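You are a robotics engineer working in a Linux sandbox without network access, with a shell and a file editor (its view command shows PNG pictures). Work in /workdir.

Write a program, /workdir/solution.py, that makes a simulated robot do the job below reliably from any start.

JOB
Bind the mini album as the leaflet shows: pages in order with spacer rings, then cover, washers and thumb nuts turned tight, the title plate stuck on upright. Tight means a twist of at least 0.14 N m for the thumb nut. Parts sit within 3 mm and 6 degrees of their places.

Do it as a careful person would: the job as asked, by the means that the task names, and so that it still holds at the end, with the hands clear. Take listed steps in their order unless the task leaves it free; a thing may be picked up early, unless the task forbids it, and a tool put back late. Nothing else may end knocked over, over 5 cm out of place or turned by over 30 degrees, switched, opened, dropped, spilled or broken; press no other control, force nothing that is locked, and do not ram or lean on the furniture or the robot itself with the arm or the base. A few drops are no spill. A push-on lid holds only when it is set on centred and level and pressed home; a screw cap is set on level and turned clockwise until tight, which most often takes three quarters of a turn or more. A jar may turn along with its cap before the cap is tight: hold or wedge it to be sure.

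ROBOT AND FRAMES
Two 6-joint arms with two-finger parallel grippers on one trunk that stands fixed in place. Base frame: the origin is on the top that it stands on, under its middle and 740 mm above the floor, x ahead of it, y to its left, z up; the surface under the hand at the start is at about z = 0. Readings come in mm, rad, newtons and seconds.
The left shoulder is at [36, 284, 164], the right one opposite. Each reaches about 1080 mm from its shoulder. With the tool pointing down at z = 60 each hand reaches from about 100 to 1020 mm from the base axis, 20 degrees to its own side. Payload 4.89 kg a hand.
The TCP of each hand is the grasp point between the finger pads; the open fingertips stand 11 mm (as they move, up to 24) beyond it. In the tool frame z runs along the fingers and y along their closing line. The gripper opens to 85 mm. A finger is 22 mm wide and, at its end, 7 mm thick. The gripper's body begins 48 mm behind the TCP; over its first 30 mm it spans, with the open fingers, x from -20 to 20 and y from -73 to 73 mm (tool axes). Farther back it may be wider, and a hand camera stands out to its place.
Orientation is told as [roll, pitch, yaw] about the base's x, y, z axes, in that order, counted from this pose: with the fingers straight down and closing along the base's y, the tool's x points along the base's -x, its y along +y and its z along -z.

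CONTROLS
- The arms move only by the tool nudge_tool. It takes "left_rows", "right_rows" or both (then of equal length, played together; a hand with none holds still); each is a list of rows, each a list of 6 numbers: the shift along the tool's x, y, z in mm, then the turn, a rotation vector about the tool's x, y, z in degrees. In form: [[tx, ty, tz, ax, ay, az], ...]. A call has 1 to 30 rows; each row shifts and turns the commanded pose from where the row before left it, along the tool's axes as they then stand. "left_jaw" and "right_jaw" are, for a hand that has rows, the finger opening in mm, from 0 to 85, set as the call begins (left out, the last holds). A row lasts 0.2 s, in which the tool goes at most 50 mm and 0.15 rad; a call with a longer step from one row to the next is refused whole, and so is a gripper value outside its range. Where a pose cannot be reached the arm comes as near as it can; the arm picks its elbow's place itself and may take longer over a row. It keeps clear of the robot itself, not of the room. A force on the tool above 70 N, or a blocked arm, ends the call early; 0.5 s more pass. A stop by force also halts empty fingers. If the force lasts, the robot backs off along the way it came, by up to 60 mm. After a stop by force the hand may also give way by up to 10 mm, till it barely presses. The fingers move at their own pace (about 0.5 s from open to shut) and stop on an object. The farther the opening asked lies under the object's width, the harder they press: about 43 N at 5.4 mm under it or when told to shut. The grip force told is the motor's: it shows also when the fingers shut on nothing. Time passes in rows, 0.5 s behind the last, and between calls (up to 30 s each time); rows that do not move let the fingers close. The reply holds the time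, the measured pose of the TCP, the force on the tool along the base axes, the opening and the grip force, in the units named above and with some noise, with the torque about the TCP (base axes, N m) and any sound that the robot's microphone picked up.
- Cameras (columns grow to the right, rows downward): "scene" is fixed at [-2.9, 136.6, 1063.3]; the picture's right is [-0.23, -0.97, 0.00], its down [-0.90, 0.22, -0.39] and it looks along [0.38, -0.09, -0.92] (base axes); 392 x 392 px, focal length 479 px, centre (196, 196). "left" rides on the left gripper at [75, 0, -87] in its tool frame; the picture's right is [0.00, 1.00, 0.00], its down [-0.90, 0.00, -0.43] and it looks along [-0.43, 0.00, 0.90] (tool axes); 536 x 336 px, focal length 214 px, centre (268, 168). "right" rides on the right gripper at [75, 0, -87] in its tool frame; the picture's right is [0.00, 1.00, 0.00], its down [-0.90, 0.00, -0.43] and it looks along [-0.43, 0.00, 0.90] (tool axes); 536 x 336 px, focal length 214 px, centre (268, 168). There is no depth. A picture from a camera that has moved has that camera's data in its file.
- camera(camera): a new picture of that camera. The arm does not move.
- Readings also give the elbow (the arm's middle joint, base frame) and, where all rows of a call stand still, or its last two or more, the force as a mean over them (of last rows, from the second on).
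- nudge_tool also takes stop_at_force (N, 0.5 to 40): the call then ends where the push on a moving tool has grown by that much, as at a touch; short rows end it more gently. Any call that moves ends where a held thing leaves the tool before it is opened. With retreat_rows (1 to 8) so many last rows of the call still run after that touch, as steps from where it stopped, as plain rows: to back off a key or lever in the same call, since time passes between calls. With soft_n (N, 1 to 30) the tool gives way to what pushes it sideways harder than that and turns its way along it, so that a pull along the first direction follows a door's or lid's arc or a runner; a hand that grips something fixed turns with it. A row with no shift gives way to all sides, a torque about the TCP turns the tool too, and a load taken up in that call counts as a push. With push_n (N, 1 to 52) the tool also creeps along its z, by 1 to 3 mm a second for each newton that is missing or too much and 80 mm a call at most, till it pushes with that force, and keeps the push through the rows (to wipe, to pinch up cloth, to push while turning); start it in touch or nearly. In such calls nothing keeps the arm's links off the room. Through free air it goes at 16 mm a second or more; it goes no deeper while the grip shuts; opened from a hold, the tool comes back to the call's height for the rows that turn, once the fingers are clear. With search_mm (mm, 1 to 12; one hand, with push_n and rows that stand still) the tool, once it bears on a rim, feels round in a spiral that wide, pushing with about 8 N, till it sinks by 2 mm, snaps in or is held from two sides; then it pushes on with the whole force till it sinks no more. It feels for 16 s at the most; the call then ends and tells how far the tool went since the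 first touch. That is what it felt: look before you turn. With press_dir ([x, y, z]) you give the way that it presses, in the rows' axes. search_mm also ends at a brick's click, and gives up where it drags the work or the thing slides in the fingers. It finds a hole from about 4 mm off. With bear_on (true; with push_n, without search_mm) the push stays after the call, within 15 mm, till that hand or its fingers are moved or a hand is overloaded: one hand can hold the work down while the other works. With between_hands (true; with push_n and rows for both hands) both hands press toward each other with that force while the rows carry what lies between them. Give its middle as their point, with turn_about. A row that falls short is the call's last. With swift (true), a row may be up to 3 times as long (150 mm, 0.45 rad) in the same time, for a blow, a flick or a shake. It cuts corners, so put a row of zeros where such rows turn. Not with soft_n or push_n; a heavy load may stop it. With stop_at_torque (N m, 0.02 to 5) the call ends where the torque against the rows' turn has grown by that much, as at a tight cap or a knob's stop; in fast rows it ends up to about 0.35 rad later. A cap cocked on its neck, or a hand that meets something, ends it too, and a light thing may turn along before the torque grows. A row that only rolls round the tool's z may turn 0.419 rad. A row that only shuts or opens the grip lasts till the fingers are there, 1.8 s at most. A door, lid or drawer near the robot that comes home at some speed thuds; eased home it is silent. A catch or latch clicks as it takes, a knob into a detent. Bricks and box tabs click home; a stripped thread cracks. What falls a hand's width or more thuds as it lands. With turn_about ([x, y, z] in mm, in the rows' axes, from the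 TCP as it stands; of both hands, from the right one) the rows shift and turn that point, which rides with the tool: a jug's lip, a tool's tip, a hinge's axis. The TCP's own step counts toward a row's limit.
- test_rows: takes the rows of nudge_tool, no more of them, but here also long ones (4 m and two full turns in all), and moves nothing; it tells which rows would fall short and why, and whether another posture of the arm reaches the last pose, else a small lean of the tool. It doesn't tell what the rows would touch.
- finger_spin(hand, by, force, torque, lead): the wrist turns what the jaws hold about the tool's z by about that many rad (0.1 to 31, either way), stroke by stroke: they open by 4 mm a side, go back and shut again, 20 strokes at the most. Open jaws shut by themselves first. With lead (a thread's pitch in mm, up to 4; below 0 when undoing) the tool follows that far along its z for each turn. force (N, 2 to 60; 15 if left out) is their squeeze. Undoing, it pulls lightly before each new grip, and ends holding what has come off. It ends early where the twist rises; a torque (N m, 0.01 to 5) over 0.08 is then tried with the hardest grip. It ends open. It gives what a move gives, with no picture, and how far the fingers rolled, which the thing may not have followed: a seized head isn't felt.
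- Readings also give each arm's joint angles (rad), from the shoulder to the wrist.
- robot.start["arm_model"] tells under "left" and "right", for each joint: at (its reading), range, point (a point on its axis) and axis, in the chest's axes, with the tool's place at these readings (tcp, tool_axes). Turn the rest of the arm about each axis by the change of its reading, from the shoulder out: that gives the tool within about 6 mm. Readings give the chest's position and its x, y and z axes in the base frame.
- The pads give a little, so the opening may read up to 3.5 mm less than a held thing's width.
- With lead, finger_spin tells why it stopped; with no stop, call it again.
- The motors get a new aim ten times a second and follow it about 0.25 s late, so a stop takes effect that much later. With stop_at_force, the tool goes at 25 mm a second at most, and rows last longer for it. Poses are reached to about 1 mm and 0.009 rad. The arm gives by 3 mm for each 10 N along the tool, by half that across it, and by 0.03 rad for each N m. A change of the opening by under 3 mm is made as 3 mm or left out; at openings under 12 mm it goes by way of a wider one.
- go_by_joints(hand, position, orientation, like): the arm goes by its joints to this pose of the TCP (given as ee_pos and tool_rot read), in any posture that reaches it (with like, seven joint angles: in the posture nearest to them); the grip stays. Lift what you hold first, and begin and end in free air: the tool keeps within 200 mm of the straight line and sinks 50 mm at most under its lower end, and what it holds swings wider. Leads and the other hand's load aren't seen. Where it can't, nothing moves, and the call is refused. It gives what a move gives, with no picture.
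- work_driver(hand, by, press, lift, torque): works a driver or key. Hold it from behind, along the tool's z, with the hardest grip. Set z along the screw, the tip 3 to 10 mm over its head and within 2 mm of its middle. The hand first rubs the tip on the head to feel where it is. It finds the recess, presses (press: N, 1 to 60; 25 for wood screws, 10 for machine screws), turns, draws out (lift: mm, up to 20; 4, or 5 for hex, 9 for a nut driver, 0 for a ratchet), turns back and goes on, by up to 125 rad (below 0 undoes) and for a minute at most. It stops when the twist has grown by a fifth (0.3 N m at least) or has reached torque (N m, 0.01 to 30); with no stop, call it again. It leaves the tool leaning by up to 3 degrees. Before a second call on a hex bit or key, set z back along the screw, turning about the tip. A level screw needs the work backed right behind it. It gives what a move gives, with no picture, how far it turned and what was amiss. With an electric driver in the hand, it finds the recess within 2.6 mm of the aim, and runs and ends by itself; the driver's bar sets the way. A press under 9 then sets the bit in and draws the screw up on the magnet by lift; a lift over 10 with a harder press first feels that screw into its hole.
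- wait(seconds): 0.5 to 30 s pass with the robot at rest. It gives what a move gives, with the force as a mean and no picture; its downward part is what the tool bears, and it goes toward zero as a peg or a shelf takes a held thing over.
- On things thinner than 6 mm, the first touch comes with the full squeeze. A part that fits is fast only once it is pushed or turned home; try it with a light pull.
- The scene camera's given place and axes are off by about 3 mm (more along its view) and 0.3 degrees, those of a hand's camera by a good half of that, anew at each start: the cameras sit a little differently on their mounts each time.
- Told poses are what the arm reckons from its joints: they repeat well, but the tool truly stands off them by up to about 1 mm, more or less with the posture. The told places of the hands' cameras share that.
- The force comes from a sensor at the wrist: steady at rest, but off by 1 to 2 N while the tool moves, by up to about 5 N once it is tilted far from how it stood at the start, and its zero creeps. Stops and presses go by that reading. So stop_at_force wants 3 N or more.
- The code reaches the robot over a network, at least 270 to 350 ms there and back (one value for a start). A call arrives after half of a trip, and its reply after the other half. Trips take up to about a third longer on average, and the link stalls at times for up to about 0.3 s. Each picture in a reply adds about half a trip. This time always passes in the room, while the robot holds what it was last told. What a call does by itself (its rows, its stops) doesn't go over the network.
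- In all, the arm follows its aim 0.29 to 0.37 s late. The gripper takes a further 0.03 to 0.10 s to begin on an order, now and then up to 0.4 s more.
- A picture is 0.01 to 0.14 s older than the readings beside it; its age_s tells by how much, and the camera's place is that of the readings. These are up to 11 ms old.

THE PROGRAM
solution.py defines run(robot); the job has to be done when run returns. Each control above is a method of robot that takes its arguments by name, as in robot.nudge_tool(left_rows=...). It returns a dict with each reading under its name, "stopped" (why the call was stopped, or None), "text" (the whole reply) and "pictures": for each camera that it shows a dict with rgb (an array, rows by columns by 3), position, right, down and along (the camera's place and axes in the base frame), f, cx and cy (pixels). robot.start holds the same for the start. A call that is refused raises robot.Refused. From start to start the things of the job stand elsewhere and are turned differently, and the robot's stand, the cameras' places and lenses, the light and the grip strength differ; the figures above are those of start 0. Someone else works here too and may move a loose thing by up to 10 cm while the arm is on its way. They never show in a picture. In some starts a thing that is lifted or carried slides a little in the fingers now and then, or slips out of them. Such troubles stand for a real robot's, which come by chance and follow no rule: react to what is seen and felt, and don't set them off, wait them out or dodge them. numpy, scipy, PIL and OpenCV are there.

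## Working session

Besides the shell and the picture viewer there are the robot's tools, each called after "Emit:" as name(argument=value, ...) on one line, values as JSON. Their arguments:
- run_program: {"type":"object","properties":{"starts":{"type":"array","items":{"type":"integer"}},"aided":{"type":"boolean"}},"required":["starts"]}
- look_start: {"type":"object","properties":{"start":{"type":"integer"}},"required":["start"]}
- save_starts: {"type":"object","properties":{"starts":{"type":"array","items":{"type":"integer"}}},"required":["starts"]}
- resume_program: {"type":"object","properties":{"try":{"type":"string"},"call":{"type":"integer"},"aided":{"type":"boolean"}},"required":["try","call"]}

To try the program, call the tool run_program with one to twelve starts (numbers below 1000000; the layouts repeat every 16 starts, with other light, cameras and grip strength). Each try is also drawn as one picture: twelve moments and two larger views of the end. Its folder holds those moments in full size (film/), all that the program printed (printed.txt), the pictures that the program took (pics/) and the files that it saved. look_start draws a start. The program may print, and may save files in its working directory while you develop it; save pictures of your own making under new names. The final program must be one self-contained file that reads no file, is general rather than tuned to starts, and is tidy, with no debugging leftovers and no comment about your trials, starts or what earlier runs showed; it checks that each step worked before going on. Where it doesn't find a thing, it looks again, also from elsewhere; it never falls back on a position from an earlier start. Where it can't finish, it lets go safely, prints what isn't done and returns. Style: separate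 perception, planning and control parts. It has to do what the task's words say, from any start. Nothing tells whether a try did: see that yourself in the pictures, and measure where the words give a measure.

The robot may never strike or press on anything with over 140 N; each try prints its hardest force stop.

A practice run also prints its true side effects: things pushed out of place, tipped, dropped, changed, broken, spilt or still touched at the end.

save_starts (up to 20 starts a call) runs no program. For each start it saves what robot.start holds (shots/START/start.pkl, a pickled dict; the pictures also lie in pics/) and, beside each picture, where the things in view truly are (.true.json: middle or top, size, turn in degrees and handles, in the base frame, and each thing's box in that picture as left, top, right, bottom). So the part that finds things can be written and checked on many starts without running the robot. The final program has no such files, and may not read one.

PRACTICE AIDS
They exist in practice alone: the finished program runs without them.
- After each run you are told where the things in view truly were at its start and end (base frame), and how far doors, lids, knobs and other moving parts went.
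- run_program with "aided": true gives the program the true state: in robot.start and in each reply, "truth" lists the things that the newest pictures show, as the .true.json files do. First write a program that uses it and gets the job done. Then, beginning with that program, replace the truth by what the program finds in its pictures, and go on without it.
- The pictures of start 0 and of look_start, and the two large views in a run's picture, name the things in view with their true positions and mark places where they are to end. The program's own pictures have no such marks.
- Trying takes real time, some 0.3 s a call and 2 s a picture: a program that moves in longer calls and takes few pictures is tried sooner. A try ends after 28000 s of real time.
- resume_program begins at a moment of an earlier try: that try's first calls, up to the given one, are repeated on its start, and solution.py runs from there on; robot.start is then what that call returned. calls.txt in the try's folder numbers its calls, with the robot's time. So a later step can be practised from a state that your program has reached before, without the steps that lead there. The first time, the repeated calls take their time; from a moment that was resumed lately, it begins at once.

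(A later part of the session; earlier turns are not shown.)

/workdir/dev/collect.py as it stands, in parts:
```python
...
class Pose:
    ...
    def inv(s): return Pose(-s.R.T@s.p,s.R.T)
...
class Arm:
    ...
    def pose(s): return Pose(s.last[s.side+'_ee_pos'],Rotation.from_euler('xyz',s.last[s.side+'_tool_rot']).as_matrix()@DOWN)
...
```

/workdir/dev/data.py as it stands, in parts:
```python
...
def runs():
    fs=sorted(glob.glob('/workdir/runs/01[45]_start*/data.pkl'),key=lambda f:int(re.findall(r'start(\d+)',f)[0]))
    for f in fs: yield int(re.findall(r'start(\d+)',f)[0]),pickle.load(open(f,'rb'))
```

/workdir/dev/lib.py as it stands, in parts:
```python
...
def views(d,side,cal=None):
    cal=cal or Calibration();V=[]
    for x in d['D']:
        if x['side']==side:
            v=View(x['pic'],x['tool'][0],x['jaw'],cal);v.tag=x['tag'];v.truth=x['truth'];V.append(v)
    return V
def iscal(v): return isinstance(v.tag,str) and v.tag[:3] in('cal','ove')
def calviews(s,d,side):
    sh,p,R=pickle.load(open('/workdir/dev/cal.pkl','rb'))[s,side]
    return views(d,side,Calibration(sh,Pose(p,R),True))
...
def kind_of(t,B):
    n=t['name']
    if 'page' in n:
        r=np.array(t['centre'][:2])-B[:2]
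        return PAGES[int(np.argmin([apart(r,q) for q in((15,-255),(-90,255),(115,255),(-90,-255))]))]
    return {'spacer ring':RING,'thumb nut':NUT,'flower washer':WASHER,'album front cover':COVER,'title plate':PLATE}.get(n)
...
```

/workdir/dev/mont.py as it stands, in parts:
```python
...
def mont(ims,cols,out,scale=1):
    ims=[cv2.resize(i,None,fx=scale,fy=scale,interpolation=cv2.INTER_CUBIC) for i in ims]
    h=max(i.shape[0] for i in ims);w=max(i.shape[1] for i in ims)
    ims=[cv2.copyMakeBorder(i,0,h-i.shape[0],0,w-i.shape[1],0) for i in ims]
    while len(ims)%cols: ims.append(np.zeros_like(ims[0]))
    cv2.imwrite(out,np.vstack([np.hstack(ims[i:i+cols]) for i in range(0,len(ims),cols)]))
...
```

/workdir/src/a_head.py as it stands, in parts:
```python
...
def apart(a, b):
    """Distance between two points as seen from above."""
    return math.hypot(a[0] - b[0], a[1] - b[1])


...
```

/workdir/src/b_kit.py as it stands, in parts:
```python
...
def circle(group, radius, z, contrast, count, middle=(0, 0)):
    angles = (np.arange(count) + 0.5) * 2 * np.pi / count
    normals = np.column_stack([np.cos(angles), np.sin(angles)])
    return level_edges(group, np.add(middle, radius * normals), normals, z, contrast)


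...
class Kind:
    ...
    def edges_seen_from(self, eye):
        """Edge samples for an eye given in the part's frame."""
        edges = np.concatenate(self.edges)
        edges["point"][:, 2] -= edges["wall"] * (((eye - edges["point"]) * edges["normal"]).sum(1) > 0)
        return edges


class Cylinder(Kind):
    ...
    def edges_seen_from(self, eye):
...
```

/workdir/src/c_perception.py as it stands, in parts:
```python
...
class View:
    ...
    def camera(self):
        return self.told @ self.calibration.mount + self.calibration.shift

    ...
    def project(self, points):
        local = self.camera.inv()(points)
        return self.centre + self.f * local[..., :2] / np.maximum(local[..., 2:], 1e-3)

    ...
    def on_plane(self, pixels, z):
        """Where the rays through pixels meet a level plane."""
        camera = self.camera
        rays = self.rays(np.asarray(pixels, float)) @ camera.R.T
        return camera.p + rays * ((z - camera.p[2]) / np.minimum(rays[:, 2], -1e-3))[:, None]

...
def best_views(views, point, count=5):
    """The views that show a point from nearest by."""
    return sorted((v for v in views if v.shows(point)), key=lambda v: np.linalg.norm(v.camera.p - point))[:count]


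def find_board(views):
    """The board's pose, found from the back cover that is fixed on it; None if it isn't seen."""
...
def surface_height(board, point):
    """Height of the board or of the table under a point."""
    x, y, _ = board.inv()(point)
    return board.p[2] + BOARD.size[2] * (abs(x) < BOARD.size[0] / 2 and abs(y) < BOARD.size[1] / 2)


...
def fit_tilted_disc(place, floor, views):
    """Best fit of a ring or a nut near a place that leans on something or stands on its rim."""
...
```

```bash
cd /workdir; cat src/c_perception.py
```

```text
# ======================================================================================
# Perception: views and the camera's mount
# ======================================================================================

COLOURS = {"wood": (0.25, 0.40), "orange": (0.72, 0.94), "green": (-0.14, 0.85), "yellow": (0.21, 0.99),
           "purple": (0.44, -0.52), "dark": (0.18, 0.04), "cream": (0.11, 0.25)}     # log(R/G), log(G/B)


@dataclass
class Calibration:
    """How a hand camera's told pose relates to the arm's readings and to where it truly sits."""
    shift: np.ndarray = field(default_factory=lambda: np.zeros(3))
    mount: Pose = field(default_factory=Pose)
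    done: bool = False


class View:
    """One picture of a hand camera, with the geometry to measure in it."""

    def __init__(self, picture, tcp, jaw, calibration):
        self.rgb = np.ascontiguousarray(picture["rgb"], np.uint8)
        self.tone = self.rgb.astype(np.float32)
        self.f = picture["f"]
        self.centre = np.array([picture["cx"], picture["cy"]]) - 0.5
        self.told = Pose(picture["position"], np.column_stack([picture[k] for k in ("right", "down", "along")]))
        self.tcp, self.jaw, self.calibration = np.array(tcp, float), jaw, calibration

    @property
    def camera(self):
        return self.told @ self.calibration.mount + self.calibration.shift

    @property
    def tool(self):
        return self.told @ CAMERA_ON_TOOL.inv() + self.calibration.shift

    def project(self, points):
        local = self.camera.inv()(points)
        return self.centre + self.f * local[..., :2] / np.maximum(local[..., 2:], 1e-3)

    def rays(self, pixels):
        """Unit directions through pixels, in the camera's own axes."""
        rays = np.column_stack([(pixels - self.centre) / self.f, np.ones(len(pixels))])
        return rays / np.linalg.norm(rays, axis=1, keepdims=True)

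    def free(self):
        """Mask of the pixels that the hand itself doesn't cover."""
        mask = np.full(self.rgb.shape[:2], 255, np.uint8)
        for side in (-1, 1):
            rims = [[(x, side * y, z) for x in (-half, half) for y in (inner, outer)]
                    for z, half, inner, outer in finger_sections(self.jaw)]
            for a, b in zip(rims, rims[1:]):
                corners = np.clip(self.project(self.tool(a + b)), -4000, 4000)
                cv2.fillConvexPoly(mask, cv2.convexHull(np.int32(corners.round())), 0)
        mask[PALM_ROW:] = 0
        return cv2.erode(mask, np.ones((3, 3), np.uint8), borderValue=0)

    def shows(self, point):
        column, row = self.project(point).round().astype(int)
        return 0 <= row < self.free.shape[0] and 0 <= column < self.free.shape[1] and self.free[row, column] > 0

    def on_plane(self, pixels, z):
        """Where the rays through pixels meet a level plane."""
        camera = self.camera
        rays = self.rays(np.asarray(pixels, float)) @ camera.R.T
        return camera.p + rays * ((z - camera.p[2]) / np.minimum(rays[:, 2], -1e-3))[:, None]

    def colours(self):
        """Number of the nearest entry of COLOURS for each pixel."""
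        red, green, blue = np.moveaxis(np.log(cv2.GaussianBlur(self.tone, None, 0.8) + 12), 2, 0)
        gaps = np.array([(red - green - a) ** 2 + (green - blue - b) ** 2 for a, b in COLOURS.values()])
        is_dim = green < np.median(green[self.free > 0]) - 0.1
        gaps[list(COLOURS).index("dark")] += ~is_dim
        gaps[list(COLOURS).index("cream")] += is_dim
        return gaps.argmin(0)

    def sample(self, image, pixels, how=cv2.INTER_LINEAR):
        return cv2.remap(image, np.float32(pixels), None, how)


def match_views(views):
    """Feature matches between all pairs of views, as (view numbers, rays) for either end."""
    sift = cv2.SIFT_create(contrastThreshold=0.015, enable_precise_upscale=True)
    found = []
    for view in views:
        grey = cv2.cvtColor(view.rgb, cv2.COLOR_RGB2GRAY)
        grey = np.uint8(np.clip(grey * (120.0 / max(np.median(grey), 20)), 0, 255))
        keys, looks = sift.detectAndCompute(grey, cv2.erode(view.free, np.ones((11, 11), np.uint8)))
        found.append((view.rays(np.array([k.pt for k in keys]).reshape(-1, 2)), looks))
    matches = []
    for i, j in itertools.combinations(range(len(views)), 2):
        (rays_i, looks_i), (rays_j, looks_j) = found[i], found[j]
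        if min(len(rays_i), len(rays_j)) > 5:
            matches += [(i, j, *rays_i[a.queryIdx], *rays_j[a.trainIdx])
                        for a, b in cv2.BFMatcher().knnMatch(looks_i, looks_j, k=2) if a.distance < 0.7 * b.distance]
    matches = np.array(matches).reshape(-1, 8)
    return (matches[:, 0].astype(int), matches[:, 2:5]), (matches[:, 1].astype(int), matches[:, 5:8])


def calibrate(views):
    """Find the camera's mount that makes matched rays meet; tells whether that worked."""
    ends = match_views(views)
    places, axes = np.array([v.told.p for v in views]), np.array([v.told.R for v in views])

    def misses(x, keep):
        (o1, d1), (o2, d2) = [(places[n[keep]] + axes[n[keep]] @ x[:3],
                               np.einsum("nij,nj->ni", axes[n[keep]], rays[keep] @ spin(x[3:]).T)) for n, rays in ends]
        normal = np.cross(d1, d2)
        sine = np.linalg.norm(normal, axis=1) + 1e-9
        range1, range2 = [(np.cross(o2 - o1, d) * normal).sum(1) / sine ** 2 for d in (d2, d1)]
        pixels = ((o2 - o1) * normal).sum(1) / sine / (np.hypot(range1, range2) + 1) * views[0].f
        return pixels, sine, np.minimum(range1, range2), o1[:, 2] + d1[:, 2] * range1

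    x = np.zeros(6)
    for limit in (5.0, 1.0):
        pixels, sine, distance, height = misses(x, slice(None))
        keep = (abs(pixels) < limit) & (sine > 0.15) & (distance > 80) & (height > -15) & (height < 280)
        if keep.sum() < 150:
            return False
        x = least_squares(lambda y: np.r_[misses(y, keep)[0], y[:3] / 12, y[3:] / 0.02], x,
                          loss="cauchy", f_scale=limit / 5, x_scale=[1, 1, 1, 0.004, 0.004, 0.004]).x
    calibration = views[0].calibration
    calibration.shift = calibration.shift + np.mean([v.tcp - v.tool.p for v in views], axis=0)
    calibration.mount, calibration.done = Pose(x[:3], spin(x[3:])), True
    return True


# ======================================================================================
# Perception: fitting a part's edges to pictures
# ======================================================================================

FAINT_EDGE = 0.025      # relative change per pixel below which an edge counts as grain


@dataclass(eq=False)
class Sighting:
    """A part's measured pose, and the share of each edge group that the pictures bear out."""
    kind: Kind
    pose: Pose
    shares: dict = field(default_factory=dict)
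    seen: float = 0.0           # how much of the part lay in view, summed over the pictures

    @property
    def middle(self):
        return self.pose((0, 0, self.kind.size[2] / 2))

    @property
    def score(self):
        return float(np.mean(list(self.shares.values()))) if self.shares else 0.0


def measure_edges(view, kind, pose, span, skip):
    """Search across each of a part's edge samples for the picture's edge.

    Returns for the samples in view: their groups, the offsets (px), the edge strengths and how
    each offset changes with a small shift and turn of the part in its own axes.
    """
    placed = view.camera.inv() @ pose
    edges = kind.edges_seen_from(placed.inv().p)
    local = placed(edges["point"])
    depth = np.maximum(local[:, 2:], 1.0)
    pixels = view.centre + view.f * local[:, :2] / depth
    slopes = view.f / depth[:, None] * (placed.R.T[None, :, :2] - placed.R[2][None, :, None] * (local / depth)[:, None, :2])
    along = np.einsum("ni,nij->nj", edges["tangent"], slopes)
    along /= np.linalg.norm(along, axis=1, keepdims=True) + 1e-9
    across = along[:, ::-1] * [1, -1]
    across *= np.sign(np.einsum("ni,nij,nj->n", edges["normal"], slopes, across))[:, None]

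    steps = np.arange(-math.ceil(2 * span) - 2, math.ceil(2 * span) + 3) / 2
    line = pixels[:, None] + steps[:, None] * across[:, None]
    free = view.sample(view.free, line, cv2.INTER_NEAREST) > 0
    inside = free[:, abs(steps) <= 1.5].all(1) & (edges["group"] != skip)
    left, middle, right = (view.sample(view.tone, line + s * along[:, None], cv2.INTER_CUBIC) for s in (-0.8, 0, 0.8))
    profile = (left + middle + right) / 3
    fall = profile[:, :-2] - profile[:, 2:]
    change, sideways = np.linalg.norm(fall, axis=2), np.linalg.norm(left - right, axis=2)[:, 1:-1] / 1.6
    strength = change / (np.linalg.norm(profile.mean(1), axis=1)[:, None] + 30)
    strength *= (edges["contrast"][:, None] * fall.sum(2) >= 0) & free[:, 1:-1]

    before, here, after = strength[:, :-2], strength[:, 1:-1], strength[:, 2:]
    merit = here * (here >= before) * (here > after) / (1 + (steps[2:-2] / span) ** 2)
    pick = np.arange(len(edges)), merit.argmax(1)
    bend = np.maximum(2 * here[pick] - before[pick] - after[pick], 1e-6)
    offsets = steps[2:-2][pick[1]] + np.clip((after[pick] - before[pick]) / bend, -1, 1) / 4
    is_edge = (merit[pick] > 0) & (sideways < 0.7 * change)[:, 1:-1][pick]
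    pull = np.einsum("nij,nj->ni", slopes, across)
    jacobian = np.hstack([pull, np.cross(edges["point"], pull)])
    return edges["group"][inside], offsets[inside], (here[pick] * is_edge)[inside], jacobian[inside]


def fit(kind, guess, views, slack, spans=(4, 3, 2, 2), skip=""):
    """Refine a part's pose; slack says how far it may be off along and about its own axes."""
    stiffness = 1 / np.maximum(np.r_[slack[:3], np.radians(slack[3:])], 1e-5) ** 2
    pose = guess
    for span in (*spans, 2.5):
        groups, offsets, strengths, jacobian = map(
            np.concatenate, zip(*[measure_edges(view, kind, pose, span, skip) for view in views]))
        if len(groups) < 8:
            return Sighting(kind, guess)
        moved = guess.inv() @ pose
        moved = np.r_[moved.p, spin_vector(moved.R)]
        trust = np.clip(strengths / (3 * FAINT_EDGE), 0, 1) ** 2
        step = np.zeros(6)
        for scale in (span, span / 2, span / 3, span / 4):
            weights = trust / (1 + ((offsets - jacobian @ step) / scale) ** 2) ** 2
            step = np.linalg.solve((jacobian.T * weights) @ jacobian + np.diag(stiffness),
                                   (jacobian.T * weights) @ offsets - stiffness * moved)
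        pose = pose @ Pose(step[:3], spin(step[3:]))
    tolerance = 0.8 + kind.waviness * np.linalg.norm(jacobian[:, :3], axis=1)
    agrees = (abs(offsets - jacobian @ step) < tolerance) & (strengths > FAINT_EDGE)
    shares = {str(g): float(agrees[groups == g].mean()) for g in set(groups) if (groups == g).sum() >= 6}
    return Sighting(kind, pose, shares, len(groups) / sum(map(len, kind.edges)))


# ======================================================================================
# Perception: finding things
# ======================================================================================

def colour_blobs(view, kind, top):
    """Places and headings of patches that have a kind's colour and about its size at a height."""
    mask = np.uint8(is_coloured(view, kind.colour))
    if kind is PLATE:
        mask = cv2.morphologyEx(mask, cv2.MORPH_CLOSE, np.ones((3, 3), np.uint8))
    for contour in cv2.findContours(mask, cv2.RETR_LIST, cv2.CHAIN_APPROX_SIMPLE)[0]:
        if cv2.contourArea(cv2.convexHull(contour)) < 30:
            continue
        (x, y), (a, b), angle = cv2.minAreaRect(np.float32(view.on_plane(contour[:, 0], top)[:, :2]))
        if 0.65 < min(a, b) / kind.size[0] < 1.3 and 0.75 < max(a, b) / kind.size[1] < 1.2:
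            yield np.array([x, y, top]), 0.0 if kind.is_round else wrap(angle + (90 if a > b else 0), 180)


def plan_view(view, image, middle, half, z, how=cv2.INTER_LINEAR):
    """An image of a view, redrawn as a level square seen from above: x by columns, y by rows, 1 mm each."""
    camera = view.camera.inv()
    lens = np.array([[view.f, 0, view.centre[0]], [0, view.f, view.centre[1]], [0, 0, 1]])
    warp = lens @ np.column_stack([camera.R[:, 0], camera.R[:, 1], camera((middle[0] - half, middle[1] - half, z))])
    return cv2.warpPerspective(image, warp, (2 * half, 2 * half), flags=how | cv2.WARP_INVERSE_MAP)


def peaks(response, floor, view, middle, half, z):
    """Places of a plan's local maxima that the view doesn't see at too flat an angle."""
    rows, columns = np.nonzero((response > floor) & (response == cv2.dilate(response, np.ones((11, 11), np.uint8))))
    points = np.column_stack([middle[0] - half + columns, middle[1] - half + rows, np.full(len(rows), z)])
    return points[np.linalg.norm((points - view.camera.p)[:, :2], axis=1) < 1.6 * (view.camera.p[2] - z)]


def is_coloured(view, *names):
    return np.float32(np.isin(view.colours, [list(COLOURS).index(name) for name in names]) & (view.free > 0))


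def dark_holes(view, middle, half, z):
    """Places where a small dark spot lies in a wood or brass coloured face."""
    light = np.log(np.maximum(plan_view(view, view.tone[..., :2].mean(2), middle, half, z, cv2.INTER_CUBIC), 0) + 12)
    light = cv2.GaussianBlur(light, None, 0.9)
    face = plan_view(view, is_coloured(view, "wood", "yellow", "cream"), middle, half, z)
    around = [np.roll(light, (round(5.2 * math.sin(a)), round(5.2 * math.cos(a))), (0, 1))
              for a in np.arange(8) * np.pi / 4]
    return peaks((np.min(around, axis=0) - light) * (cv2.blur(face, (13, 13)) > 0.7), 0.09, view, middle, half, z)


def odd_spots(view, middle, half, z):
    """Places where something of a ring's size stands out from plain wood."""
    light = plan_view(view, np.uint8(80 * np.log((view.tone.mean(2) + 12) / 12)), middle, half, z)
    oddness = cv2.GaussianBlur(np.float32(cv2.absdiff(light, cv2.medianBlur(light, 35))) / 80, None, 4)
    wood = cv2.blur(plan_view(view, is_coloured(view, "wood", "yellow"), middle, half, z), (35, 35))
    return peaks(oddness * (wood > 0.85), 0.07, view, middle, half, z)


def best_views(views, point, count=5):
    """The views that show a point from nearest by."""
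    return sorted((v for v in views if v.shows(point)), key=lambda v: np.linalg.norm(v.camera.p - point))[:count]


def find_board(views):
    """The board's pose, found from the back cover that is fixed on it; None if it isn't seen."""
    guesses = [flat(p - (0, 0, BACK.size[2]), yaw) @ BACK_ON_BOARD.inv()
               for view in views for p, yaw in colour_blobs(view, BACK, BOARD.size[2] + BACK.size[2])]
    fits = [fit(BOARD, guess, views, (10, 10, 1, 0, 0, 3), spans=(9, 6, 4, 2)) for guess in guesses]
    best = max(fits, key=lambda s: s.score * min(s.seen, 0.4), default=None)
    return best.pose if best and best.score > 0.6 and best.seen > 0.25 else None


def surface_height(board, point):
    """Height of the board or of the table under a point."""
    x, y, _ = board.inv()(point)
    return board.p[2] + BOARD.size[2] * (abs(x) < BOARD.size[0] / 2 and abs(y) < BOARD.size[1] / 2)


def behind_leaflet(board, view, point):
    """Whether the leaflet, with its drawings of the parts, is what a view shows at a point."""
    eye, far = board.inv()([view.camera.p, point])
    ahead = [(p[0] - LEAFLET_FOOT) * LEAFLET_HEIGHT - p[2] * LEAFLET_RUN for p in (eye, far)]
    if ahead[0] >= 0 or ahead[1] <= 0:
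        return False
    return abs((eye + (far - eye) * ahead[0] / (ahead[0] - ahead[1]))[1]) < LEAFLET_HALF_WIDTH + 3


def is_upright(plate, views):
    """Whether the title reads upright in the plate's frame: its tall letters leave the top band lighter."""
    grid = np.stack(np.meshgrid(np.arange(-7, 7.1, 0.5), np.arange(-21, 21.1, 0.5), [PLATE.size[2]], indexing="ij"), -1)
    light = sum(view.sample(view.tone, view.project(plate(grid[:, :, 0]))).mean((1, 2)) for view in views)
    return light[17:22].mean() > light[7:12].mean()


def fit_flat_part(kind, place, yaw, floor, views):
    """Best fit of a part that lies on the floor or on a pedestal, either way round."""
    yaws = [yaw] if kind.is_round or kind is PLATE else [yaw, yaw + 180]
    slack = (6, 6, 4, 0, 0, 0 if kind.is_round else 8)
    best = max((fit(kind, flat((*place[:2], floor + lift), a), views, slack, spans=(6, 4, 3, 2))
                for lift in (PEDESTAL, 0) for a in yaws), key=lambda s: s.score)
    if kind is PLATE and not is_upright(best.pose, views):
        best.pose = best.pose @ flat((0, 0, 0), 180)
    return best


def fit_lying_disc(place, floor, views):
    """Best fit of a ring or a nut that lies on its face with its hole at a place."""
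    return max((fit(kind, flat((*place[:2], floor)), views, (3, 3, 3, 0, 0, 0)) for kind in (RING, NUT)),
               key=lambda s: s.score)


def fit_tilted_disc(place, floor, views):
    """Best fit of a ring or a nut near a place that leans on something or stands on its rim."""
    fits = []
    axes = [(45, heading) for heading in range(0, 360, 60)] + [(90, heading) for heading in range(0, 180, 36)]
    for kind, (tilt, heading) in itertools.product((RING, NUT), axes):
        middle = flat((*place[:2], floor + kind.size[0] / 2), heading) @ Pose(R=turn("y", tilt))
        fits.append(fit(kind, middle @ Pose((0, 0, -kind.size[2] / 2)), views, (6, 6, 6, 25, 25, 0), spans=(4, 3)))
    fits = [fit(s.kind, s.pose, views, (3, 3, 3, 15, 15, 0)) for s in sorted(fits, key=lambda s: -s.score)[:4]]
    return max(fits, key=lambda s: s.score * (1 < s.middle[2] - floor < s.kind.size[0]))


def covers(sighting, point, margin=0.0):
    """Whether a point lies over a part's footprint."""
    x, y, _ = sighting.pose.inv()((*point[:2], sighting.pose.p[2]))
    size = sighting.kind.size
    if sighting.kind.is_round:
        return math.hypot(x, y) < size[0] / 2 + margin
    return abs(x) < size[0] / 2 + margin and abs(y) < size[1] / 2 + margin


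def is_sure(sighting, least=0.6):
    return sighting.score > least and sighting.seen > 0.6 and min(sighting.shares.values()) > least - 0.2


def find_parts(views, board, kinds, middle, half, known=(), tilted=False):
    """Loose parts of some kinds in a square around a point, apart from the known things."""
    found = []
    top = board.p[2] + BOARD.size[2]

    def is_new(point):
        return (max(abs(point[:2] - middle[:2])) < half
                and not any(covers(s, point, 2) for s in [*known, *found]))

    def witnesses(point):
        return best_views([v for v in views if not behind_leaflet(board, v, point)], point)

    def try_spots(detect, height, fit_disc, most):
        spots = [view.on_plane([view.project(p)], surface_height(board, p) + height)[0]
                 for view in views for p in detect(view, middle, half + 20, top + height - 4)
                 if not behind_leaflet(board, view, p)]
        spots = np.array([p for p in spots if is_new(p)]).reshape(-1, 3)
        close = np.linalg.norm(spots[:, None, :2] - spots[:, :2], axis=2) < 6
        tried = []
        for near in sorted(close, key=lambda row: -row.sum()):
            place = spots[near].mean(0)
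            if len(tried) < most and is_new(place) and all(apart(place, p) > 6 for p in tried) \
                    and 0 < len(witnesses(place)) <= 3 * near.sum():
                tried.append(place)
                sighting = fit_disc(place, surface_height(board, place), witnesses(place))
                if is_sure(sighting) and is_new(sighting.middle):
                    found.append(sighting)

    for kind in (k for k in LOOSE_KINDS if k in kinds and k.colour):
        for view in views:
            for place, yaw in colour_blobs(view, kind, top + PEDESTAL / 2 + kind.rise):
                if is_new(place) and not behind_leaflet(board, view, place) and witnesses(place):
                    sighting = fit_flat_part(kind, place, yaw, surface_height(board, place), witnesses(place))
                    if is_sure(sighting, 0.5):
                        found.append(sighting)
    if RING in kinds or NUT in kinds:
        try_spots(dark_holes, 9, fit_lying_disc, 60)
        if tilted:
            try_spots(dark_holes, 11, fit_tilted_disc, 6)
            try_spots(odd_spots, 8, fit_tilted_disc, 10)
    return found
```

```bash
cd /workdir; cat dev/lib.py dev/data.py dev/ev_survey.py dev/collect.py
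```

```text
import glob,sys,time
sys.path.insert(0,'/workdir/dev')
for f in sorted(glob.glob('/workdir/src/[a-z]_*.py')): exec(compile(open(f).read(),f,'exec'))
from data import *
from mont import mont
np.set_printoptions(suppress=True,linewidth=200,precision=2)
def views(d,side,cal=None):
    cal=cal or Calibration();V=[]
    for x in d['D']:
        if x['side']==side:
            v=View(x['pic'],x['tool'][0],x['jaw'],cal);v.tag=x['tag'];v.truth=x['truth'];V.append(v)
    return V
def iscal(v): return isinstance(v.tag,str) and v.tag[:3] in('cal','ove')
def calviews(s,d,side):
    sh,p,R=pickle.load(open('/workdir/dev/cal.pkl','rb'))[s,side]
    return views(d,side,Calibration(sh,Pose(p,R),True))
def patch(v,pose,hx,hy,res):
    xs=hx-(np.arange(int(2*hx/res))+.5)*res;ys=hy-(np.arange(int(2*hy/res))+.5)*res
    X,Y=np.meshgrid(xs,ys,indexing='ij');uv=v.project(pose(np.stack([X,Y,0*X],-1)))
    return v.sample(v.rgb,uv,cv2.INTER_CUBIC),v.sample(v.free,uv,cv2.INTER_NEAREST)>0

def kind_of(t,B):
    n=t['name']
    if 'page' in n:
        r=np.array(t['centre'][:2])-B[:2]
        return PAGES[int(np.argmin([apart(r,q) for q in((15,-255),(-90,255),(115,255),(-90,-255))]))]
    return {'spacer ring':RING,'thumb nut':NUT,'flower washer':WASHER,'album front cover':COVER,'title plate':PLATE}.get(n)
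def true_pose(t): return flat((*t['centre'][:2],t['foot_top_z'][0]))
def pairs(V):
    return [(a,b) for a,b in zip(V,V[1:]) if a.tag[0]=='c1' and b.tag[0]=='c2']
import pickle,glob,re,numpy as np
def runs():
    fs=sorted(glob.glob('/workdir/runs/01[45]_start*/data.pkl'),key=lambda f:int(re.findall(r'start(\d+)',f)[0]))
    for f in fs: yield int(re.findall(r'start(\d+)',f)[0]),pickle.load(open(f,'rb'))
exec(open('dev/lib.py').read())
from collections import Counter
from multiprocessing import Pool
cv2.setNumThreads(1)
def one(a):
    s,d=a;out=[]
    raw=views(d,'left');b0=find_board(raw[:1])
    V=[v for v in calviews(s,d,'left') if iscal(v)];t=time.time()
    b=fit(BOARD,b0,V,(10,10,1,0,0,3)).pose
    F=find_parts(V,b,LOOSE_KINDS,b.p,450,[Sighting(BACK,b@BACK_ON_BOARD)],tilted=len(sys.argv)>1);t=time.time()-t
    T={(x['name'],tuple(x['centre'])):x for v in V for x in v.truth if kind_of(x,d['B'])}
    out.append(f"{s}  {t:.1f}s rings {sum(f.kind is RING for f in F)} nuts {sum(f.kind is NUT for f in F)} all {len(F)} minscore {min(f.score for f in F):.2f}")
    used=set()
    for x in T.values():
        k=kind_of(x,d['B']);m=[f for f in F if f.kind is k and apart(f.pose((0,0,k.size[2]/2)),x['centre'])<3]
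        if not m: out.append(f"   MISS {k.name} {x['centre']} {x['tilt']}");continue
        used.add(id(m[0]));f=m[0]
        if x['tilt'] or f.pose.tilt>1 or abs(f.pose.yaw)>2 or abs(f.pose((0,0,k.size[2]/2))[2]-x['centre'][2])>2 or f.score<0.7: out.append(f"   {k.name} {x['centre']} tilt {x['tilt']} got {f.pose((0,0,k.size[2]/2))} tilt {f.pose.tilt:.0f} yaw {f.pose.yaw:.0f} {f.score:.2f}")
    for f in F:
        if id(f) not in used and not(f.kind is NUT and f.score>0.8 and abs(f.pose.p[0]-b.p[0])<300): out.append(f"   EXTRA {f.kind.name} {f.pose.p} tilt {f.pose.tilt:.0f} {f.score:.2f} seen {f.seen:.1f}")
    return '\n'.join(out)
with Pool(2) as p:
    for r in p.imap(one,runs()): print(r)
import numpy as np, pickle, math
from scipy.spatial.transform import Rotation
_f=open('log.txt','w')
def LOG(*a): print(*a,file=_f,flush=True)
class Pose:
    def __init__(self, p=(0,0,0), R=None):
        self.p=np.array(p,float); self.R=np.eye(3) if R is None else R
    def __matmul__(s,o): return Pose(s.p+s.R@o.p,s.R@o.R)
    def inv(s): return Pose(-s.R.T@s.p,s.R.T)
    def at(s,p): return Pose(p,s.R)
    def __add__(s,d): return Pose(s.p+d,s.R)
def rot(ax,deg): return Rotation.from_euler(ax,deg,degrees=True).as_matrix()
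DOWN=np.diag([-1.,1,-1])
def tool(p,yaw=0,lean=0,roll=0): return Pose(p,rot('z',yaw)@rot('y',-lean)@rot('x',roll)@DOWN)
CAM=np.array([75.,0,-87]); GAZE=np.array([-0.14,0,0.99])
def look_pose(target,dist,yaw,lean=0,roll=0):
    R=tool((0,0,0),yaw,lean,roll).R
    return Pose(np.array(target,float)-R@(CAM+dist*GAZE),R)
def rows_between(a,b,step=45,turn=0.13):
    rv=Rotation.from_matrix(a.R.T@b.R).as_rotvec();d=b.p-a.p
    n=int(max(1,np.ceil(np.linalg.norm(d)/step),np.ceil(np.linalg.norm(rv)/turn)))
    return [[*map(float,(a.R@Rotation.from_rotvec(rv*i/n).as_matrix()).T@d/n),*map(float,np.degrees(rv/n))] for i in range(n)]
def yaw_of(P): return math.degrees(math.atan2(-P.R[0,1],P.R[1,1]))
def via(a,b):
    ya,yb=yaw_of(a),yaw_of(b)
    if abs(ya-yb)<150: return [b]
    return [tool((a.p+b.p)/2,(ya+yb)/2),b]
class Arm:
    def __init__(s,robot,side):
        s.r=robot;s.side=side;s.last=robot.start;s.aim=s.pose
    @property
    def pose(s): return Pose(s.last[s.side+'_ee_pos'],Rotation.from_euler('xyz',s.last[s.side+'_tool_rot']).as_matrix()@DOWN)
    def rows(s,path,**k):
        rows=[];a=s.aim
        for g in path:
            for b in via(a,g): rows+=rows_between(a,b,**k);a=b
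        return rows
    def test(s,*path):
        return s.r.test_rows(**{s.side+'_rows':s.rows(path,step=400,turn=1.5)})['text']
    def ok(s,*path): return 'every row is in reach' in s.test(*path)
    def go(s,*path,jaw=None,still=1):
        rows=s.rows(path)+[[0]*6]*still
        for i in range(0,len(rows),30):
            a={s.side+'_rows':rows[i:i+30]}
            if jaw is not None:a[s.side+'_jaw']=jaw
            s.last=o=s.r.nudge_tool(**a)
            if o['stopped']: break
        s.aim=path[-1];m=s.pose;e=m.p-s.aim.p;er=Rotation.from_matrix(m.R@s.aim.R.T).as_rotvec()
        if o['stopped'] or np.abs(e).max()>1.8 or np.abs(er).max()>0.012:
            LOG('RESYNC',s.side,s.aim.p.round(),e.round(1),er.round(3),[l for l in o['text'].split('\n') if not l.startswith(('time_s','left','right','chest'))]);s.aim=m
        else: s.aim=Pose(s.aim.p+0.2*e,Rotation.from_rotvec(0.2*er).as_matrix()@s.aim.R)
T={};D=[]
def shot(a,tag):
    o=a.r.camera(camera=a.side);p=o['pictures'][a.side]
    D.append(dict(tag=tag,side=a.side,pic=p,truth=o['truth'],jaw=a.last[a.side+'_gripper_width'],tool=(a.pose.p,a.pose.R),t=a.last['time_s']))
    for t in o['truth']: T[(t['name'],tuple(t['centre']))]=t
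def park(sg,j):
    c,s=np.cos(np.radians(j)),np.sin(np.radians(j))
    return tool((60+430*c-133*s,sg*(420-430*s-133*c),600),-sg*j)
def run(robot):
    L=Arm(robot,'left');R=Arm(robot,'right')
    up=lambda a,z: a.aim.at([*a.aim.p[:2],max(z,a.aim.p[2])])
    R.go(up(R,400),park(-1,0))
    L.go(up(L,320),tool((380,40,320)));shot(L,'over')
    B=np.mean([t['centre'][:2] for t in T.values() if 'washer' in t['name']] or [[435,40]],0)-[105,0]
    if sum('washer' in t['name'] for t in T.values())!=2:
        for t in robot.start['truth']: T[(t['name'],tuple(t['centre']))]=t
        B=np.mean([t['centre'][:2] for t in T.values() if 'washer' in t['name']],0)-[105,0]
    B=np.array([*B,8]);LOG('B',B)
    CAL=[(0,0,300,0,0,0),(-170,0,300,0,-25,0),(-170,-170,300,-20,-25,0),(-20,-250,310,-90,15,0),(150,-260,320,-60,15,0),(10,0,200,-60,0,0),(10,0,200,-120,0,0),
         (10,0,210,0,-25,0),(10,0,200,0,0,20),(10,0,200,0,15,-20),(10,0,200,60,0,0),(10,0,200,120,0,0),(-150,200,320,120,15,0),(-20,250,310,90,15,0),(150,260,320,60,15,0)]
    for i,(x,y,d,yaw,lean,roll) in enumerate(CAL):
        P=look_pose(B+[x,y,0],d,yaw,lean,roll)
        if L.ok(P): L.go(P);shot(L,f'cal{i}')
        else: LOG('cal',i,P.p.round(),L.test(P)[:200])
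    things=[t for t in T.values() if any(k in t['name'] for k in ('ring','nut','washer','page','front','title'))]
    LOG([(t['name'][-4:],*map(int,t['centre'][:2]),t['tilt']) for t in things if 'ring' in t['name'] or 'nut' in t['name']])
    home=tool((B[0],B[1],170));L.go(home)
    for yaw,dx,z in ((0,45,120),(0,20,100),(90,15,120)): L.go(tool((B[0]+dx,B[1]+(40 if yaw else 0),z),yaw));shot(L,'album')
    L.go(home)
    def reach(A,t):
        c=np.array(t['centre']);z=t['foot_top_z'][0]+26
        return [y for y in (-150,-120,-90,-60,-30,0,30,60,90,120,150) if A.ok(tool((*c[:2],170),y),tool((*c[:2],z),y))]
    rest=[]
    for t in things:
        t['yaws']=reach(L,t)
        if len(t['yaws'])<7: LOG('left',t['name'],t['centre'],t['yaws']);rest.append(t)
    def close(A,t,n):
        c=np.array(t['centre']);small=t['size'][0]<30
        pref=0 if small else 90
        if c[0]-B[0]>150: pref=90*np.sign(B[1]-c[1])
        if not t['yaws']: return
        y=min(t['yaws'],key=lambda y:abs(y-pref) if small else abs(abs(y)-90)-y*1e-3)
        G=tool((*c[:2],t['foot_top_z'][0]+27),y);P1=G@Pose((-45 if c[0]-B[0]<150 and A.side=='left' else 0,0,-95));P2=G@Pose((0,0,-35))
        hi=lambda P:P.at([*P.p[:2],170])
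        if not A.ok(hi(P1),P1,P2): LOG('no look',t['name'],c,y);return
        A.go(hi(A.aim),hi(P1),P1,jaw=min(85,t['size'][1]+14 if not 'page' in t['name'] else 38));shot(A,('c1',t));A.go(P2);shot(A,('c2',t));A.go(hi(P2),hi(P2).at([(P2.p[0]+B[0])/2,(P2.p[1]+B[1])/2,170]),still=0)
    for n,t in enumerate(things): close(L,t,n)
    L.go(home)
    if rest:
        for j in (25,45):
            R.go(park(-1,j))
            for t in rest: LOG('left/B',j,t['name'],t['centre'],reach(L,t))
        R.go(park(-1,0))
    L.go(park(1,0))
    R.go(tool((B[0]+40,B[1]-100,250)))
    for i in (0,5,6,7,8,9,10,11,13):
        x,y,d,yaw,lean,roll=CAL[i];P=look_pose(B+[x,y,0],d,yaw,lean,roll)
        if R.ok(P): R.go(P);shot(R,f'cal{i}')
        else: LOG('Rcal',i,P.p.round(),R.test(P)[:200])
    R.go(home)
    for t in rest:
        ly=t['yaws'];t['yaws']=reach(R,t);LOG('right',t['name'],t['centre'],t['yaws'])
        if t['centre'][1]>60 and len(ly)<6: close(R,t,0)
    if rest:
        R.go(home)
        for j in (25,45):
            L.go(park(1,j))
            for t in rest: LOG('right/B',j,t['name'],t['centre'],reach(R,t))
    pickle.dump(dict(B=B,D=D),open('data.pkl','wb'));LOG('t',R.last['time_s'])
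```

```bash
cd /workdir; cat dev/base.py dev/exp1.py dev/mont.py
```

```text
import numpy as np, pickle, time
from scipy.spatial.transform import Rotation as Rot
VERB=False
_f=open('log.txt','w')
def LOG(*a): print(*a,file=_f,flush=True)
R0=np.diag([-1.,1.,-1.])
def rmat(rpy): return Rot.from_euler('xyz',rpy).as_matrix()@R0
def rdeg(r,p,y): return rmat(np.radians([r,p,y]))
class Arm:
    def __init__(s,robot,side):
        s.r=robot;s.side=side;s.last=robot.start
        s.p=np.array(robot.start[side+'_ee_pos'],float);s.R=rmat(robot.start[side+'_tool_rot'])
    def rows(s,p,R,step=45,ang=0.13):
        p=np.array(p,float)
        rv=Rot.from_matrix(s.R.T@R).as_rotvec()
        n=int(max(1,np.ceil(np.linalg.norm(p-s.p)/step),np.ceil(np.linalg.norm(rv)/ang)))
        rows=[];Rc=s.R
        for i in range(n):
            rows.append([*map(float,Rc.T@(p-s.p)/n),*map(float,np.degrees(rv/n))])
            Rc=Rc@Rot.from_rotvec(rv/n).as_matrix()
        return rows
    def go(s,p,R=None,jaw=None,step=45,still=0,**kw):
        R=s.R if R is None else R
        rows=s.rows(p,R,step)+[[0]*6]*still
        for i in range(0,len(rows),30):
            a={s.side+'_rows':rows[i:i+30]}
            if jaw is not None:a[s.side+'_jaw']=jaw
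            t=time.time()
            s.last=s.r.nudge_tool(**a,**kw)
        s.p=np.array(p,float);s.R=R
        o=s.last
        mp,mR=meas(s);e=mp-s.p;er=Rot.from_matrix(mR@s.R.T).as_rotvec()
        if o['stopped'] and 'as much' in o['stopped']: s.p[2]=mp[2]
        elif o['stopped'] or np.abs(e).max()>1.5 or np.abs(er).max()>0.012:
            LOG('RESYNC',s.p,e.round(1),er.round(3),[l for l in o['text'].split('\n') if not l.startswith(('time_s','left_','right_','chest','left joints','right joints'))]);s.p,s.R=mp,mR
        elif np.abs(o[s.side+'_ft_force']).max()<2: s.p=s.p+0.2*e;s.R=Rot.from_rotvec(0.2*er).as_matrix()@s.R
        if VERB or (o["stopped"] and "as much" not in o["stopped"]): LOG(s.side,'go',np.round(p,1),'->',o[s.side+'_ee_pos'],o[s.side+'_tool_rot'],'F',o[s.side+'_ft_force'],'w',o[s.side+'_gripper_width'],o[s.side+'_grip_force'],o['stopped'],list(o.get('pictures',{})),'t',o['time_s'])
        return o
    def shot(s,name):
        o=s.r.camera(camera=s.side)
        pickle.dump(o,open(name+'.pkl','wb'))
        return o
def meas(a): return np.array(a.last[a.side+'_ee_pos']),rmat(a.last[a.side+'_tool_rot'])
def trim(a,p,R,n=4,tol=0.15):
    for i in range(n):
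        mp,mR=meas(a);e=np.array(p)-mp;er=Rot.from_matrix(R@mR.T).as_rotvec()
        if np.abs(e).max()<=tol and np.abs(er).max()<0.0025: break
        a.go(a.p+e,Rot.from_rotvec(er).as_matrix()@a.R)
def sync(a):
    a.p,a.R=meas(a)

def rep(tag,a,o):
    s=a.side;a.last=o
    extra=[l for l in o['text'].split('\n') if not l.startswith(('time_s','left_','right_','chest','left joints','right joints'))]
    LOG(tag,o[s+'_ee_pos'],o[s+'_tool_rot'],'F',o[s+'_ft_force'],'T',o[s+'_torque'],'w',o[s+'_gripper_width'],o[s+'_grip_force'],'t',o['time_s'],extra)
def tr(o,name,near):
    T=[t for t in o.get('truth',[]) if name in t['name']]
    if not T: return None
    t=min(T,key=lambda t:np.linalg.norm(np.array(t['centre'][:len(near)])-near))
    return t['centre'],t['yaw'],t['tilt']
def tip(w): return float(np.interp(w,[0,16,24,40,57,70,85],[24.1,24.5,24.1,22.6,19.8,16.3,11]))
HEX=[(0,0)]+[(r*np.cos(a),r*np.sin(a)) for r,n,o in((1,6,0),(1.75,6,30),(2,6,0)) for a in np.radians(o+360/n*np.arange(n))]
def down(a,z,step,f=3):
    o=a.go([a.p[0],a.p[1],z],step=step,stop_at_force=f)
    if o['stopped']: a.p[2]=o[a.side+'_ee_pos'][2]
    return bool(o['stopped'])
def pick(a,xy,yaw,w,ztip,pre=14):
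    R=rdeg(0,0,yaw)
    a.go([a.p[0],a.p[1],125]);a.go([*xy,125],R,jaw=min(85,w+pre))
    a.go([*xy,ztip+tip(w)+22],still=1);a.shot(f'pre{N[0]}')
    a.go([*xy,ztip+tip(w)]);a.go(a.p);a.go(a.p,jaw=max(0,w-8),still=3);rep('grip',a,a.last);a.shot(f'grip{N[0]}')
    g=meas(a)[0]
    a.go([*xy,125]);return g
N=[0]
def wiggle(a,amp):
    t=np.arange(21);rad=np.minimum(t/18*amp,(20-t)/2);P=np.c_[rad*np.cos(t*0.9),rad*np.sin(t*0.9)]
    o=a.r.nudge_tool(**{a.side+'_rows':[[*map(float,d),0,0,0,0] for d in np.diff(P,axis=0)]},push_n=2.5);rep('  wiggle',a,o);a.p[2]=o[a.side+'_ee_pos'][2]
def thread(a,xy,drop,zseat):
    N[0]+=1
    a.go([*xy,72+drop+16],still=1);o=a.shot(f'hover{N[0]}')
    xy=np.array(xy,float);level=72
    for k,d in enumerate(HEX):
        a.go([a.p[0],a.p[1],level+drop+2]);a.go([*(xy+np.array(d)*1.4),level+drop+2])
        if not down(a,level+drop-3.5,0.6): break
        rep(f'  blocked {level} {k}',a,a.last)
    else: LOG('FAILED');raise SystemExit
    if zseat>=63: rep('  on',a,a.last);return
    a.go([a.p[0],a.p[1],63+drop+2])
    if down(a,63+drop-3.5,0.6):
        rep('  step',a,a.last)
        for amp in (0.8,1.2,1.5):
            if a.p[2]<63+drop-2: break
            wiggle(a,amp)
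    s=a.p[2]>zseat+drop+3 and down(a,zseat+drop+3,3,5);s2=down(a,zseat+drop-2,0.7,3);rep(f'  seat {s} {s2} want {zseat+drop:.1f}',a,a.last)
def release(a,w,name):
    a.go(a.p,jaw=w+8,still=2);a.go([a.p[0],a.p[1],125]);o=a.shot(f'after{N[0]}');LOG('   now',name,[ (t['centre'],t['yaw'],t['tilt']) for t in o['truth'] if name in t['name'] and abs(t['centre'][0]-380)<30 and abs(t['centre'][1]-85)<60])
def run(robot):
    L=Arm(robot,'left');Rr=Arm(robot,'right')
    Rr.go([430,-330,300])
    posts=[np.array([389.6,127.2]),np.array([389.6,43.6])];mid=(posts[0]+posts[1])/2
    rings=[(388,233,8),(281,208,8),(340,-26,8),(471,23,8),(200,-140,8),(175,-5,0),(135,12,0),(575,354,0)]
    z=12
    for i,c in enumerate([(370,-170),(265,340),(470,340),(265,-170)]):
        A=L
        if i==1: L.go([520,400,300]);A=Rr;Rr.go([400,-100,125],rdeg(0,0,0))
        g=pick(A,(c[0]-6.3,c[1]),90,24,20.5)
        thread(A,mid+[-25.0,0],g[2]-16,z);release(A,24,'page');z+=3
        if i==1: Rr.go([430,-300,300],rdeg(0,0,0))
        for j in range(2):
            r=rings[2*i+j];g=pick(L,r[:2],0,16,r[2]+2)
            thread(L,posts[j]+g[:2]-r[:2],g[2]-r[2],z);release(L,16,'ring')
        z+=8
    g=pick(L,(470.5,-170),90,57,13);thread(L,mid+[-19,0],g[2]-16,z);release(L,57,'cover');z+=4
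    for j,r in enumerate([(460,210),(460,-40)]):
        g=pick(L,r,0,24,15.5);thread(L,posts[j]+g[:2]-r,g[2]-16,z);release(L,24,'washer')
    for j,r in enumerate([(470,145),(351,229)]):
        g=pick(L,r,0,20,11);thread(L,posts[j]+g[:2]-r,g[2]-8,63)
        break
import cv2,numpy as np,sys
def mont(ims,cols,out,scale=1):
    ims=[cv2.resize(i,None,fx=scale,fy=scale,interpolation=cv2.INTER_CUBIC) for i in ims]
    h=max(i.shape[0] for i in ims);w=max(i.shape[1] for i in ims)
    ims=[cv2.copyMakeBorder(i,0,h-i.shape[0],0,w-i.shape[1],0) for i in ims]
    while len(ims)%cols: ims.append(np.zeros_like(ims[0]))
    cv2.imwrite(out,np.vstack([np.hstack(ims[i:i+cols]) for i in range(0,len(ims),cols)]))
import pickle,json
def loadpic(path):
    j=json.load(open(path.replace('.png','.json')));j['rgb']=cv2.imread(path)[...,::-1].copy()
    for k in ('position','right','down','along'): j[k]=np.array(j[k],float)
    return j
def proj(pic,P):
    d=np.asarray(P,float)-pic['position'];a=d@pic['along']
    return np.stack([pic['cx']+pic['f']*(d@pic['right'])/a,pic['cy']+pic['f']*(d@pic['down'])/a],-1)
def rect(pic,c,z,hx,hy,res=0.15,grid=5):
    xs=c[0]+hx-np.arange(int(2*hx/res))*res; ys=c[1]+hy-np.arange(int(2*hy/res))*res
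    X,Y=np.meshgrid(xs,ys,indexing='ij')
    uv=proj(pic,np.stack([X,Y,np.full_like(X,z)],-1)).astype(np.float32)-0.5
    im=cv2.remap(pic['rgb'][...,::-1].copy(),uv[...,0],uv[...,1],cv2.INTER_CUBIC)
    if grid:
        for gx in np.arange(-int(hx/grid)*grid,hx,grid):
            for gy in np.arange(-int(hy/grid)*grid,hy,grid):
                r=int(round((hx-gx)/res));cc=int(round((hy-gy)/res))
                cv2.circle(im,(cc,r),2 if (gx%10==0 and gy%10==0) else 1,(255,255,0) if gx and gy else (0,0,255),-1)
    return im
from scipy.spatial.transform import Rotation as Rot
def fix(p,t,rdeg):
    p=dict(p);A=np.stack([p['right'],p['down'],p['along']],1)
    p['position']=p['position']+A@np.array(t);A=A@Rot.from_rotvec(np.radians(rdeg)).as_matrix()
    p['right'],p['down'],p['along']=A.T;return p
def vrect(pic,c,h=14,res=0.07):
    v=np.array(c)-pic['position'];v[2]=0;v/=np.linalg.norm(v);r=np.cross(v,[0,0,1.])
    s=np.arange(-h,h,res);A,B=np.meshgrid(s,-s)
    uv=proj(pic,np.array(c)+A[...,None]*r+B[...,None]*np.array([0,0,1.])).astype(np.float32)-0.5
    im=cv2.remap(pic['rgb'][...,::-1].copy(),uv[...,0],uv[...,1],cv2.INTER_CUBIC)
    for a in range(-12,13,2):
        for b in range(-12,13,2): cv2.circle(im,(int((a+h)/res),int((h-b)/res)),1,(255,255,0) if a and b else (0,0,255),-1)
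    return im
```

```bash
cd /workdir; nproc; cat > dev/t1.py <<'E'
exec(open('dev/lib.py').read())
ims=[]
for s,d in runs():
    if s not in (5,6,9,15): continue
    raw=views(d,'left');b0=find_board(raw[:1])
    V=[v for v in calviews(s,d,'left') if iscal(v)]
    b=fit(BOARD,b0,V,(10,10,1,0,0,3)).pose
    T={(x['name'],tuple(x['centre'])):x for v in V for x in v.truth if kind_of(x,d['B']) and x['tilt']>5}
    for x in T.values():
        print(s,x,b.p)
        c=np.array(x['centre'],float)
        W=best_views(V,c)
        for nm,det,h in(('hole',dark_holes,11),('odd',odd_spots,8)):
            sp=[(v.tag,(v.on_plane([v.project(p)],surface_height(b,p)+h)[0]-c).round(1)) for v in V for p in det(v,b.p,470,8+h-4) if apart(p,c)<20]
            print(nm,sp)
        f=fit_tilted_disc(c,surface_height(b,c),W);print('fit',f.kind.name,f.middle,f.pose.tilt,f.shares,f.seen,[v.tag for v in W])
        for v in W+W[:5-len(W)]:
            u=v.project(c);im=cv2.getRectSubPix(v.rgb,(40,40),tuple(map(float,u)))
            im=cv2.resize(im,None,fx=6,fy=6,interpolation=cv2.INTER_CUBIC)[...,::-1].copy()
            for e in f.kind.edges_seen_from(f.pose.inv()(v.camera.p)):
                q=(v.project(f.pose(e['point']))-u+19.5+0.5)*6-0.5;cv2.circle(im,tuple(int(round(k)) for k in q),1,(255,0,0),-1)
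            ims.append(im)
mont(ims,5,'view/t1.png')
E
python dev/t1.py
```

```text
2
5 {'name': 'spacer ring', 'centre': [132.0, 219.0, 8.0], 'size': [16.0, 16.0, 8.0], 'yaw': 158.0, 'tilt': 34, 'foot_top_z': [-1.0, 16.0], 'yaws': []} [304.94  84.72  -1.27]
hole [('cal1', array([ 4.3, -8. ,  1.7])), ('cal1', array([-1.8,  1.2,  1.7])), ('cal2', array([-1.7,  1.9,  1.7])), ('cal6', array([ 15.5, -13.7,   9.7])), ('cal11', array([ 15.5, -16.3,   9.7])), ('cal12', array([ 9.7, -8.6,  9.7])), ('cal12', array([-1.6, -0.5,  1.7]))]
odd [('cal1', array([11.7, -9.5,  6.7])), ('cal2', array([ 3.4, -8.3, -1.3])), ('cal2', array([10.7,  5.5,  6.7])), ('cal10', array([ 15.1, -13.3,   6.7])), ('cal10', array([17.1,  4.4,  6.7])), ('cal11', array([ 16.5, -11.4,   6.7])), ('cal11', array([17.5,  0.5,  6.7])), ('cal12', array([ 5.5, -4.6, -1.3]))]
fit spacer ring [132.48 219.34   6.89] 34.15247420004613 {'rim': 0.7877094972067039, 'hole': 1.0} 4.613636363636363 ['cal6', 'cal10', 'cal12', 'cal11', 'cal1']
6 {'name': 'spacer ring', 'centre': [183.0, 81.0, 8.0], 'size': [16.0, 16.0, 8.0], 'yaw': 6.0, 'tilt': 40, 'foot_top_z': [0.0, 16.0], 'yaws': [-150, -120, -90, -60, -30, 0, 30, 60, 90, 120]} [354.57  34.84  -1.87]
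hole [('cal1', array([ 7.2, -8.5,  9.1])), ('cal1', array([-16.6,  -0.2,   1.1])), ('cal1', array([-3.3, -0.2,  1.1])), ('cal2', array([  2.9, -11.3,   1.1])), ('cal2', array([-16.5,  -7.2,   1.1])), ('cal2', array([-3.2,  0.9,  1.1])), ('cal6', array([14.6, -7.3,  9.1])), ('cal6', array([17.6, -1.4,  9.1])), ('cal6', array([-0.2,  3.6,  1.1])), ('cal10', array([ 13.3, -11.8,   9.1])), ('cal10', array([-11.7,  -2.1,   1.1])), ('cal10', array([16.3, -2.9,  9.1])), ('cal10', array([-0.4,  6.1,  1.1])), ('cal11', array([ 13.6, -10.8,   9.1]))]
odd [('cal1', array([-3.3,  0.8, -1.9])), ('cal2', array([ 1.9, -8.3, -1.9])), ('cal6', array([-1.1, -3.7, -1.9])), ('cal10', array([ 0.7, -7.3, -1.9]))]
fit spacer ring [182.99  80.6    6.89] 40.596699358811705 {'rim': 0.7831325301204819, 'hole': 1.0} 4.318181818181818 ['cal10', 'cal6', 'cal1', 'cal2']
9 {'name': 'spacer ring', 'centre': [131.0, 28.0, 8.0], 'size': [16.0, 16.0, 8.0], 'yaw': -90.0, 'tilt': 90, 'foot_top_z': [-1.0, 16.0], 'yaws': [-150, -120, -90, -60, -30, 0, 30, 60, 90]} [305.38  34.44  -0.96]
hole [('cal1', array([-3.3, -5.8,  2. ])), ('cal1', array([3.8, 0.3, 2. ])), ('cal2', array([ 6. , -8.3,  2. ])), ('cal2', array([5. , 0.9, 2. ])), ('cal6', array([-6.8, -5.5,  2. ])), ('cal6', array([15.3,  0.9, 10. ])), ('cal11', array([14.4, -0.8, 10. ]))]
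odd [('cal1', array([ 3.8,  0.3, -1. ])), ('cal2', array([ 4. , -5.3, -1. ])), ('cal6', array([ 3.6, -0.3, -1. ])), ('cal11', array([ 2.5, -0.2, -1. ]))]
fit spacer ring [131.06  27.5    7.92] 86.5254713500816 {'rim': 0.875, 'hole': 0.5416666666666666} 4.181818181818182 ['cal6', 'cal11', 'cal1', 'cal2']
15 {'name': 'spacer ring', 'centre': [185.0, 276.0, 8.0], 'size': [16.0, 16.0, 8.0], 'yaw': -161.0, 'tilt': 47, 'foot_top_z': [-1.0, 18.0], 'yaws': []} [354.69  84.99  -0.87]
hole [('cal1', array([  5.6, -15. ,  10.1])), ('cal1', array([-3.9,  1.3,  2.1])), ('cal10', array([ 12.2, -20.3,  10.1])), ('cal10', array([ 15.2, -10.5,  10.1])), ('cal11', array([ 10.7, -18.3,  10.1])), ('cal11', array([ 16.6, -10.5,  10.1])), ('cal12', array([-3.7,  0.7,  2.1])), ('cal13', array([13.2, -3.7, 10.1]))]
odd [('cal1', array([ 0.2, -6.9, -0.9])), ('cal2', array([-0.7, -8.5, -0.9])), ('cal10', array([  7.3, -14.4,   7.1])), ('cal11', array([-2.1, -4.8, -0.9])), ('cal12', array([  6.5, -10. ,   7.1])), ('cal12', array([-3.7,  1.7, -0.9])), ('cal13', array([10.2, -4.7,  7.1]))]
fit spacer ring [184.73 275.92   7.99] 48.5177622985519 {'rim': 0.717948717948718, 'hole': 0.625} 4.9772727272727275 ['cal12', 'cal13', 'cal10', 'cal11', 'cal1']
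```

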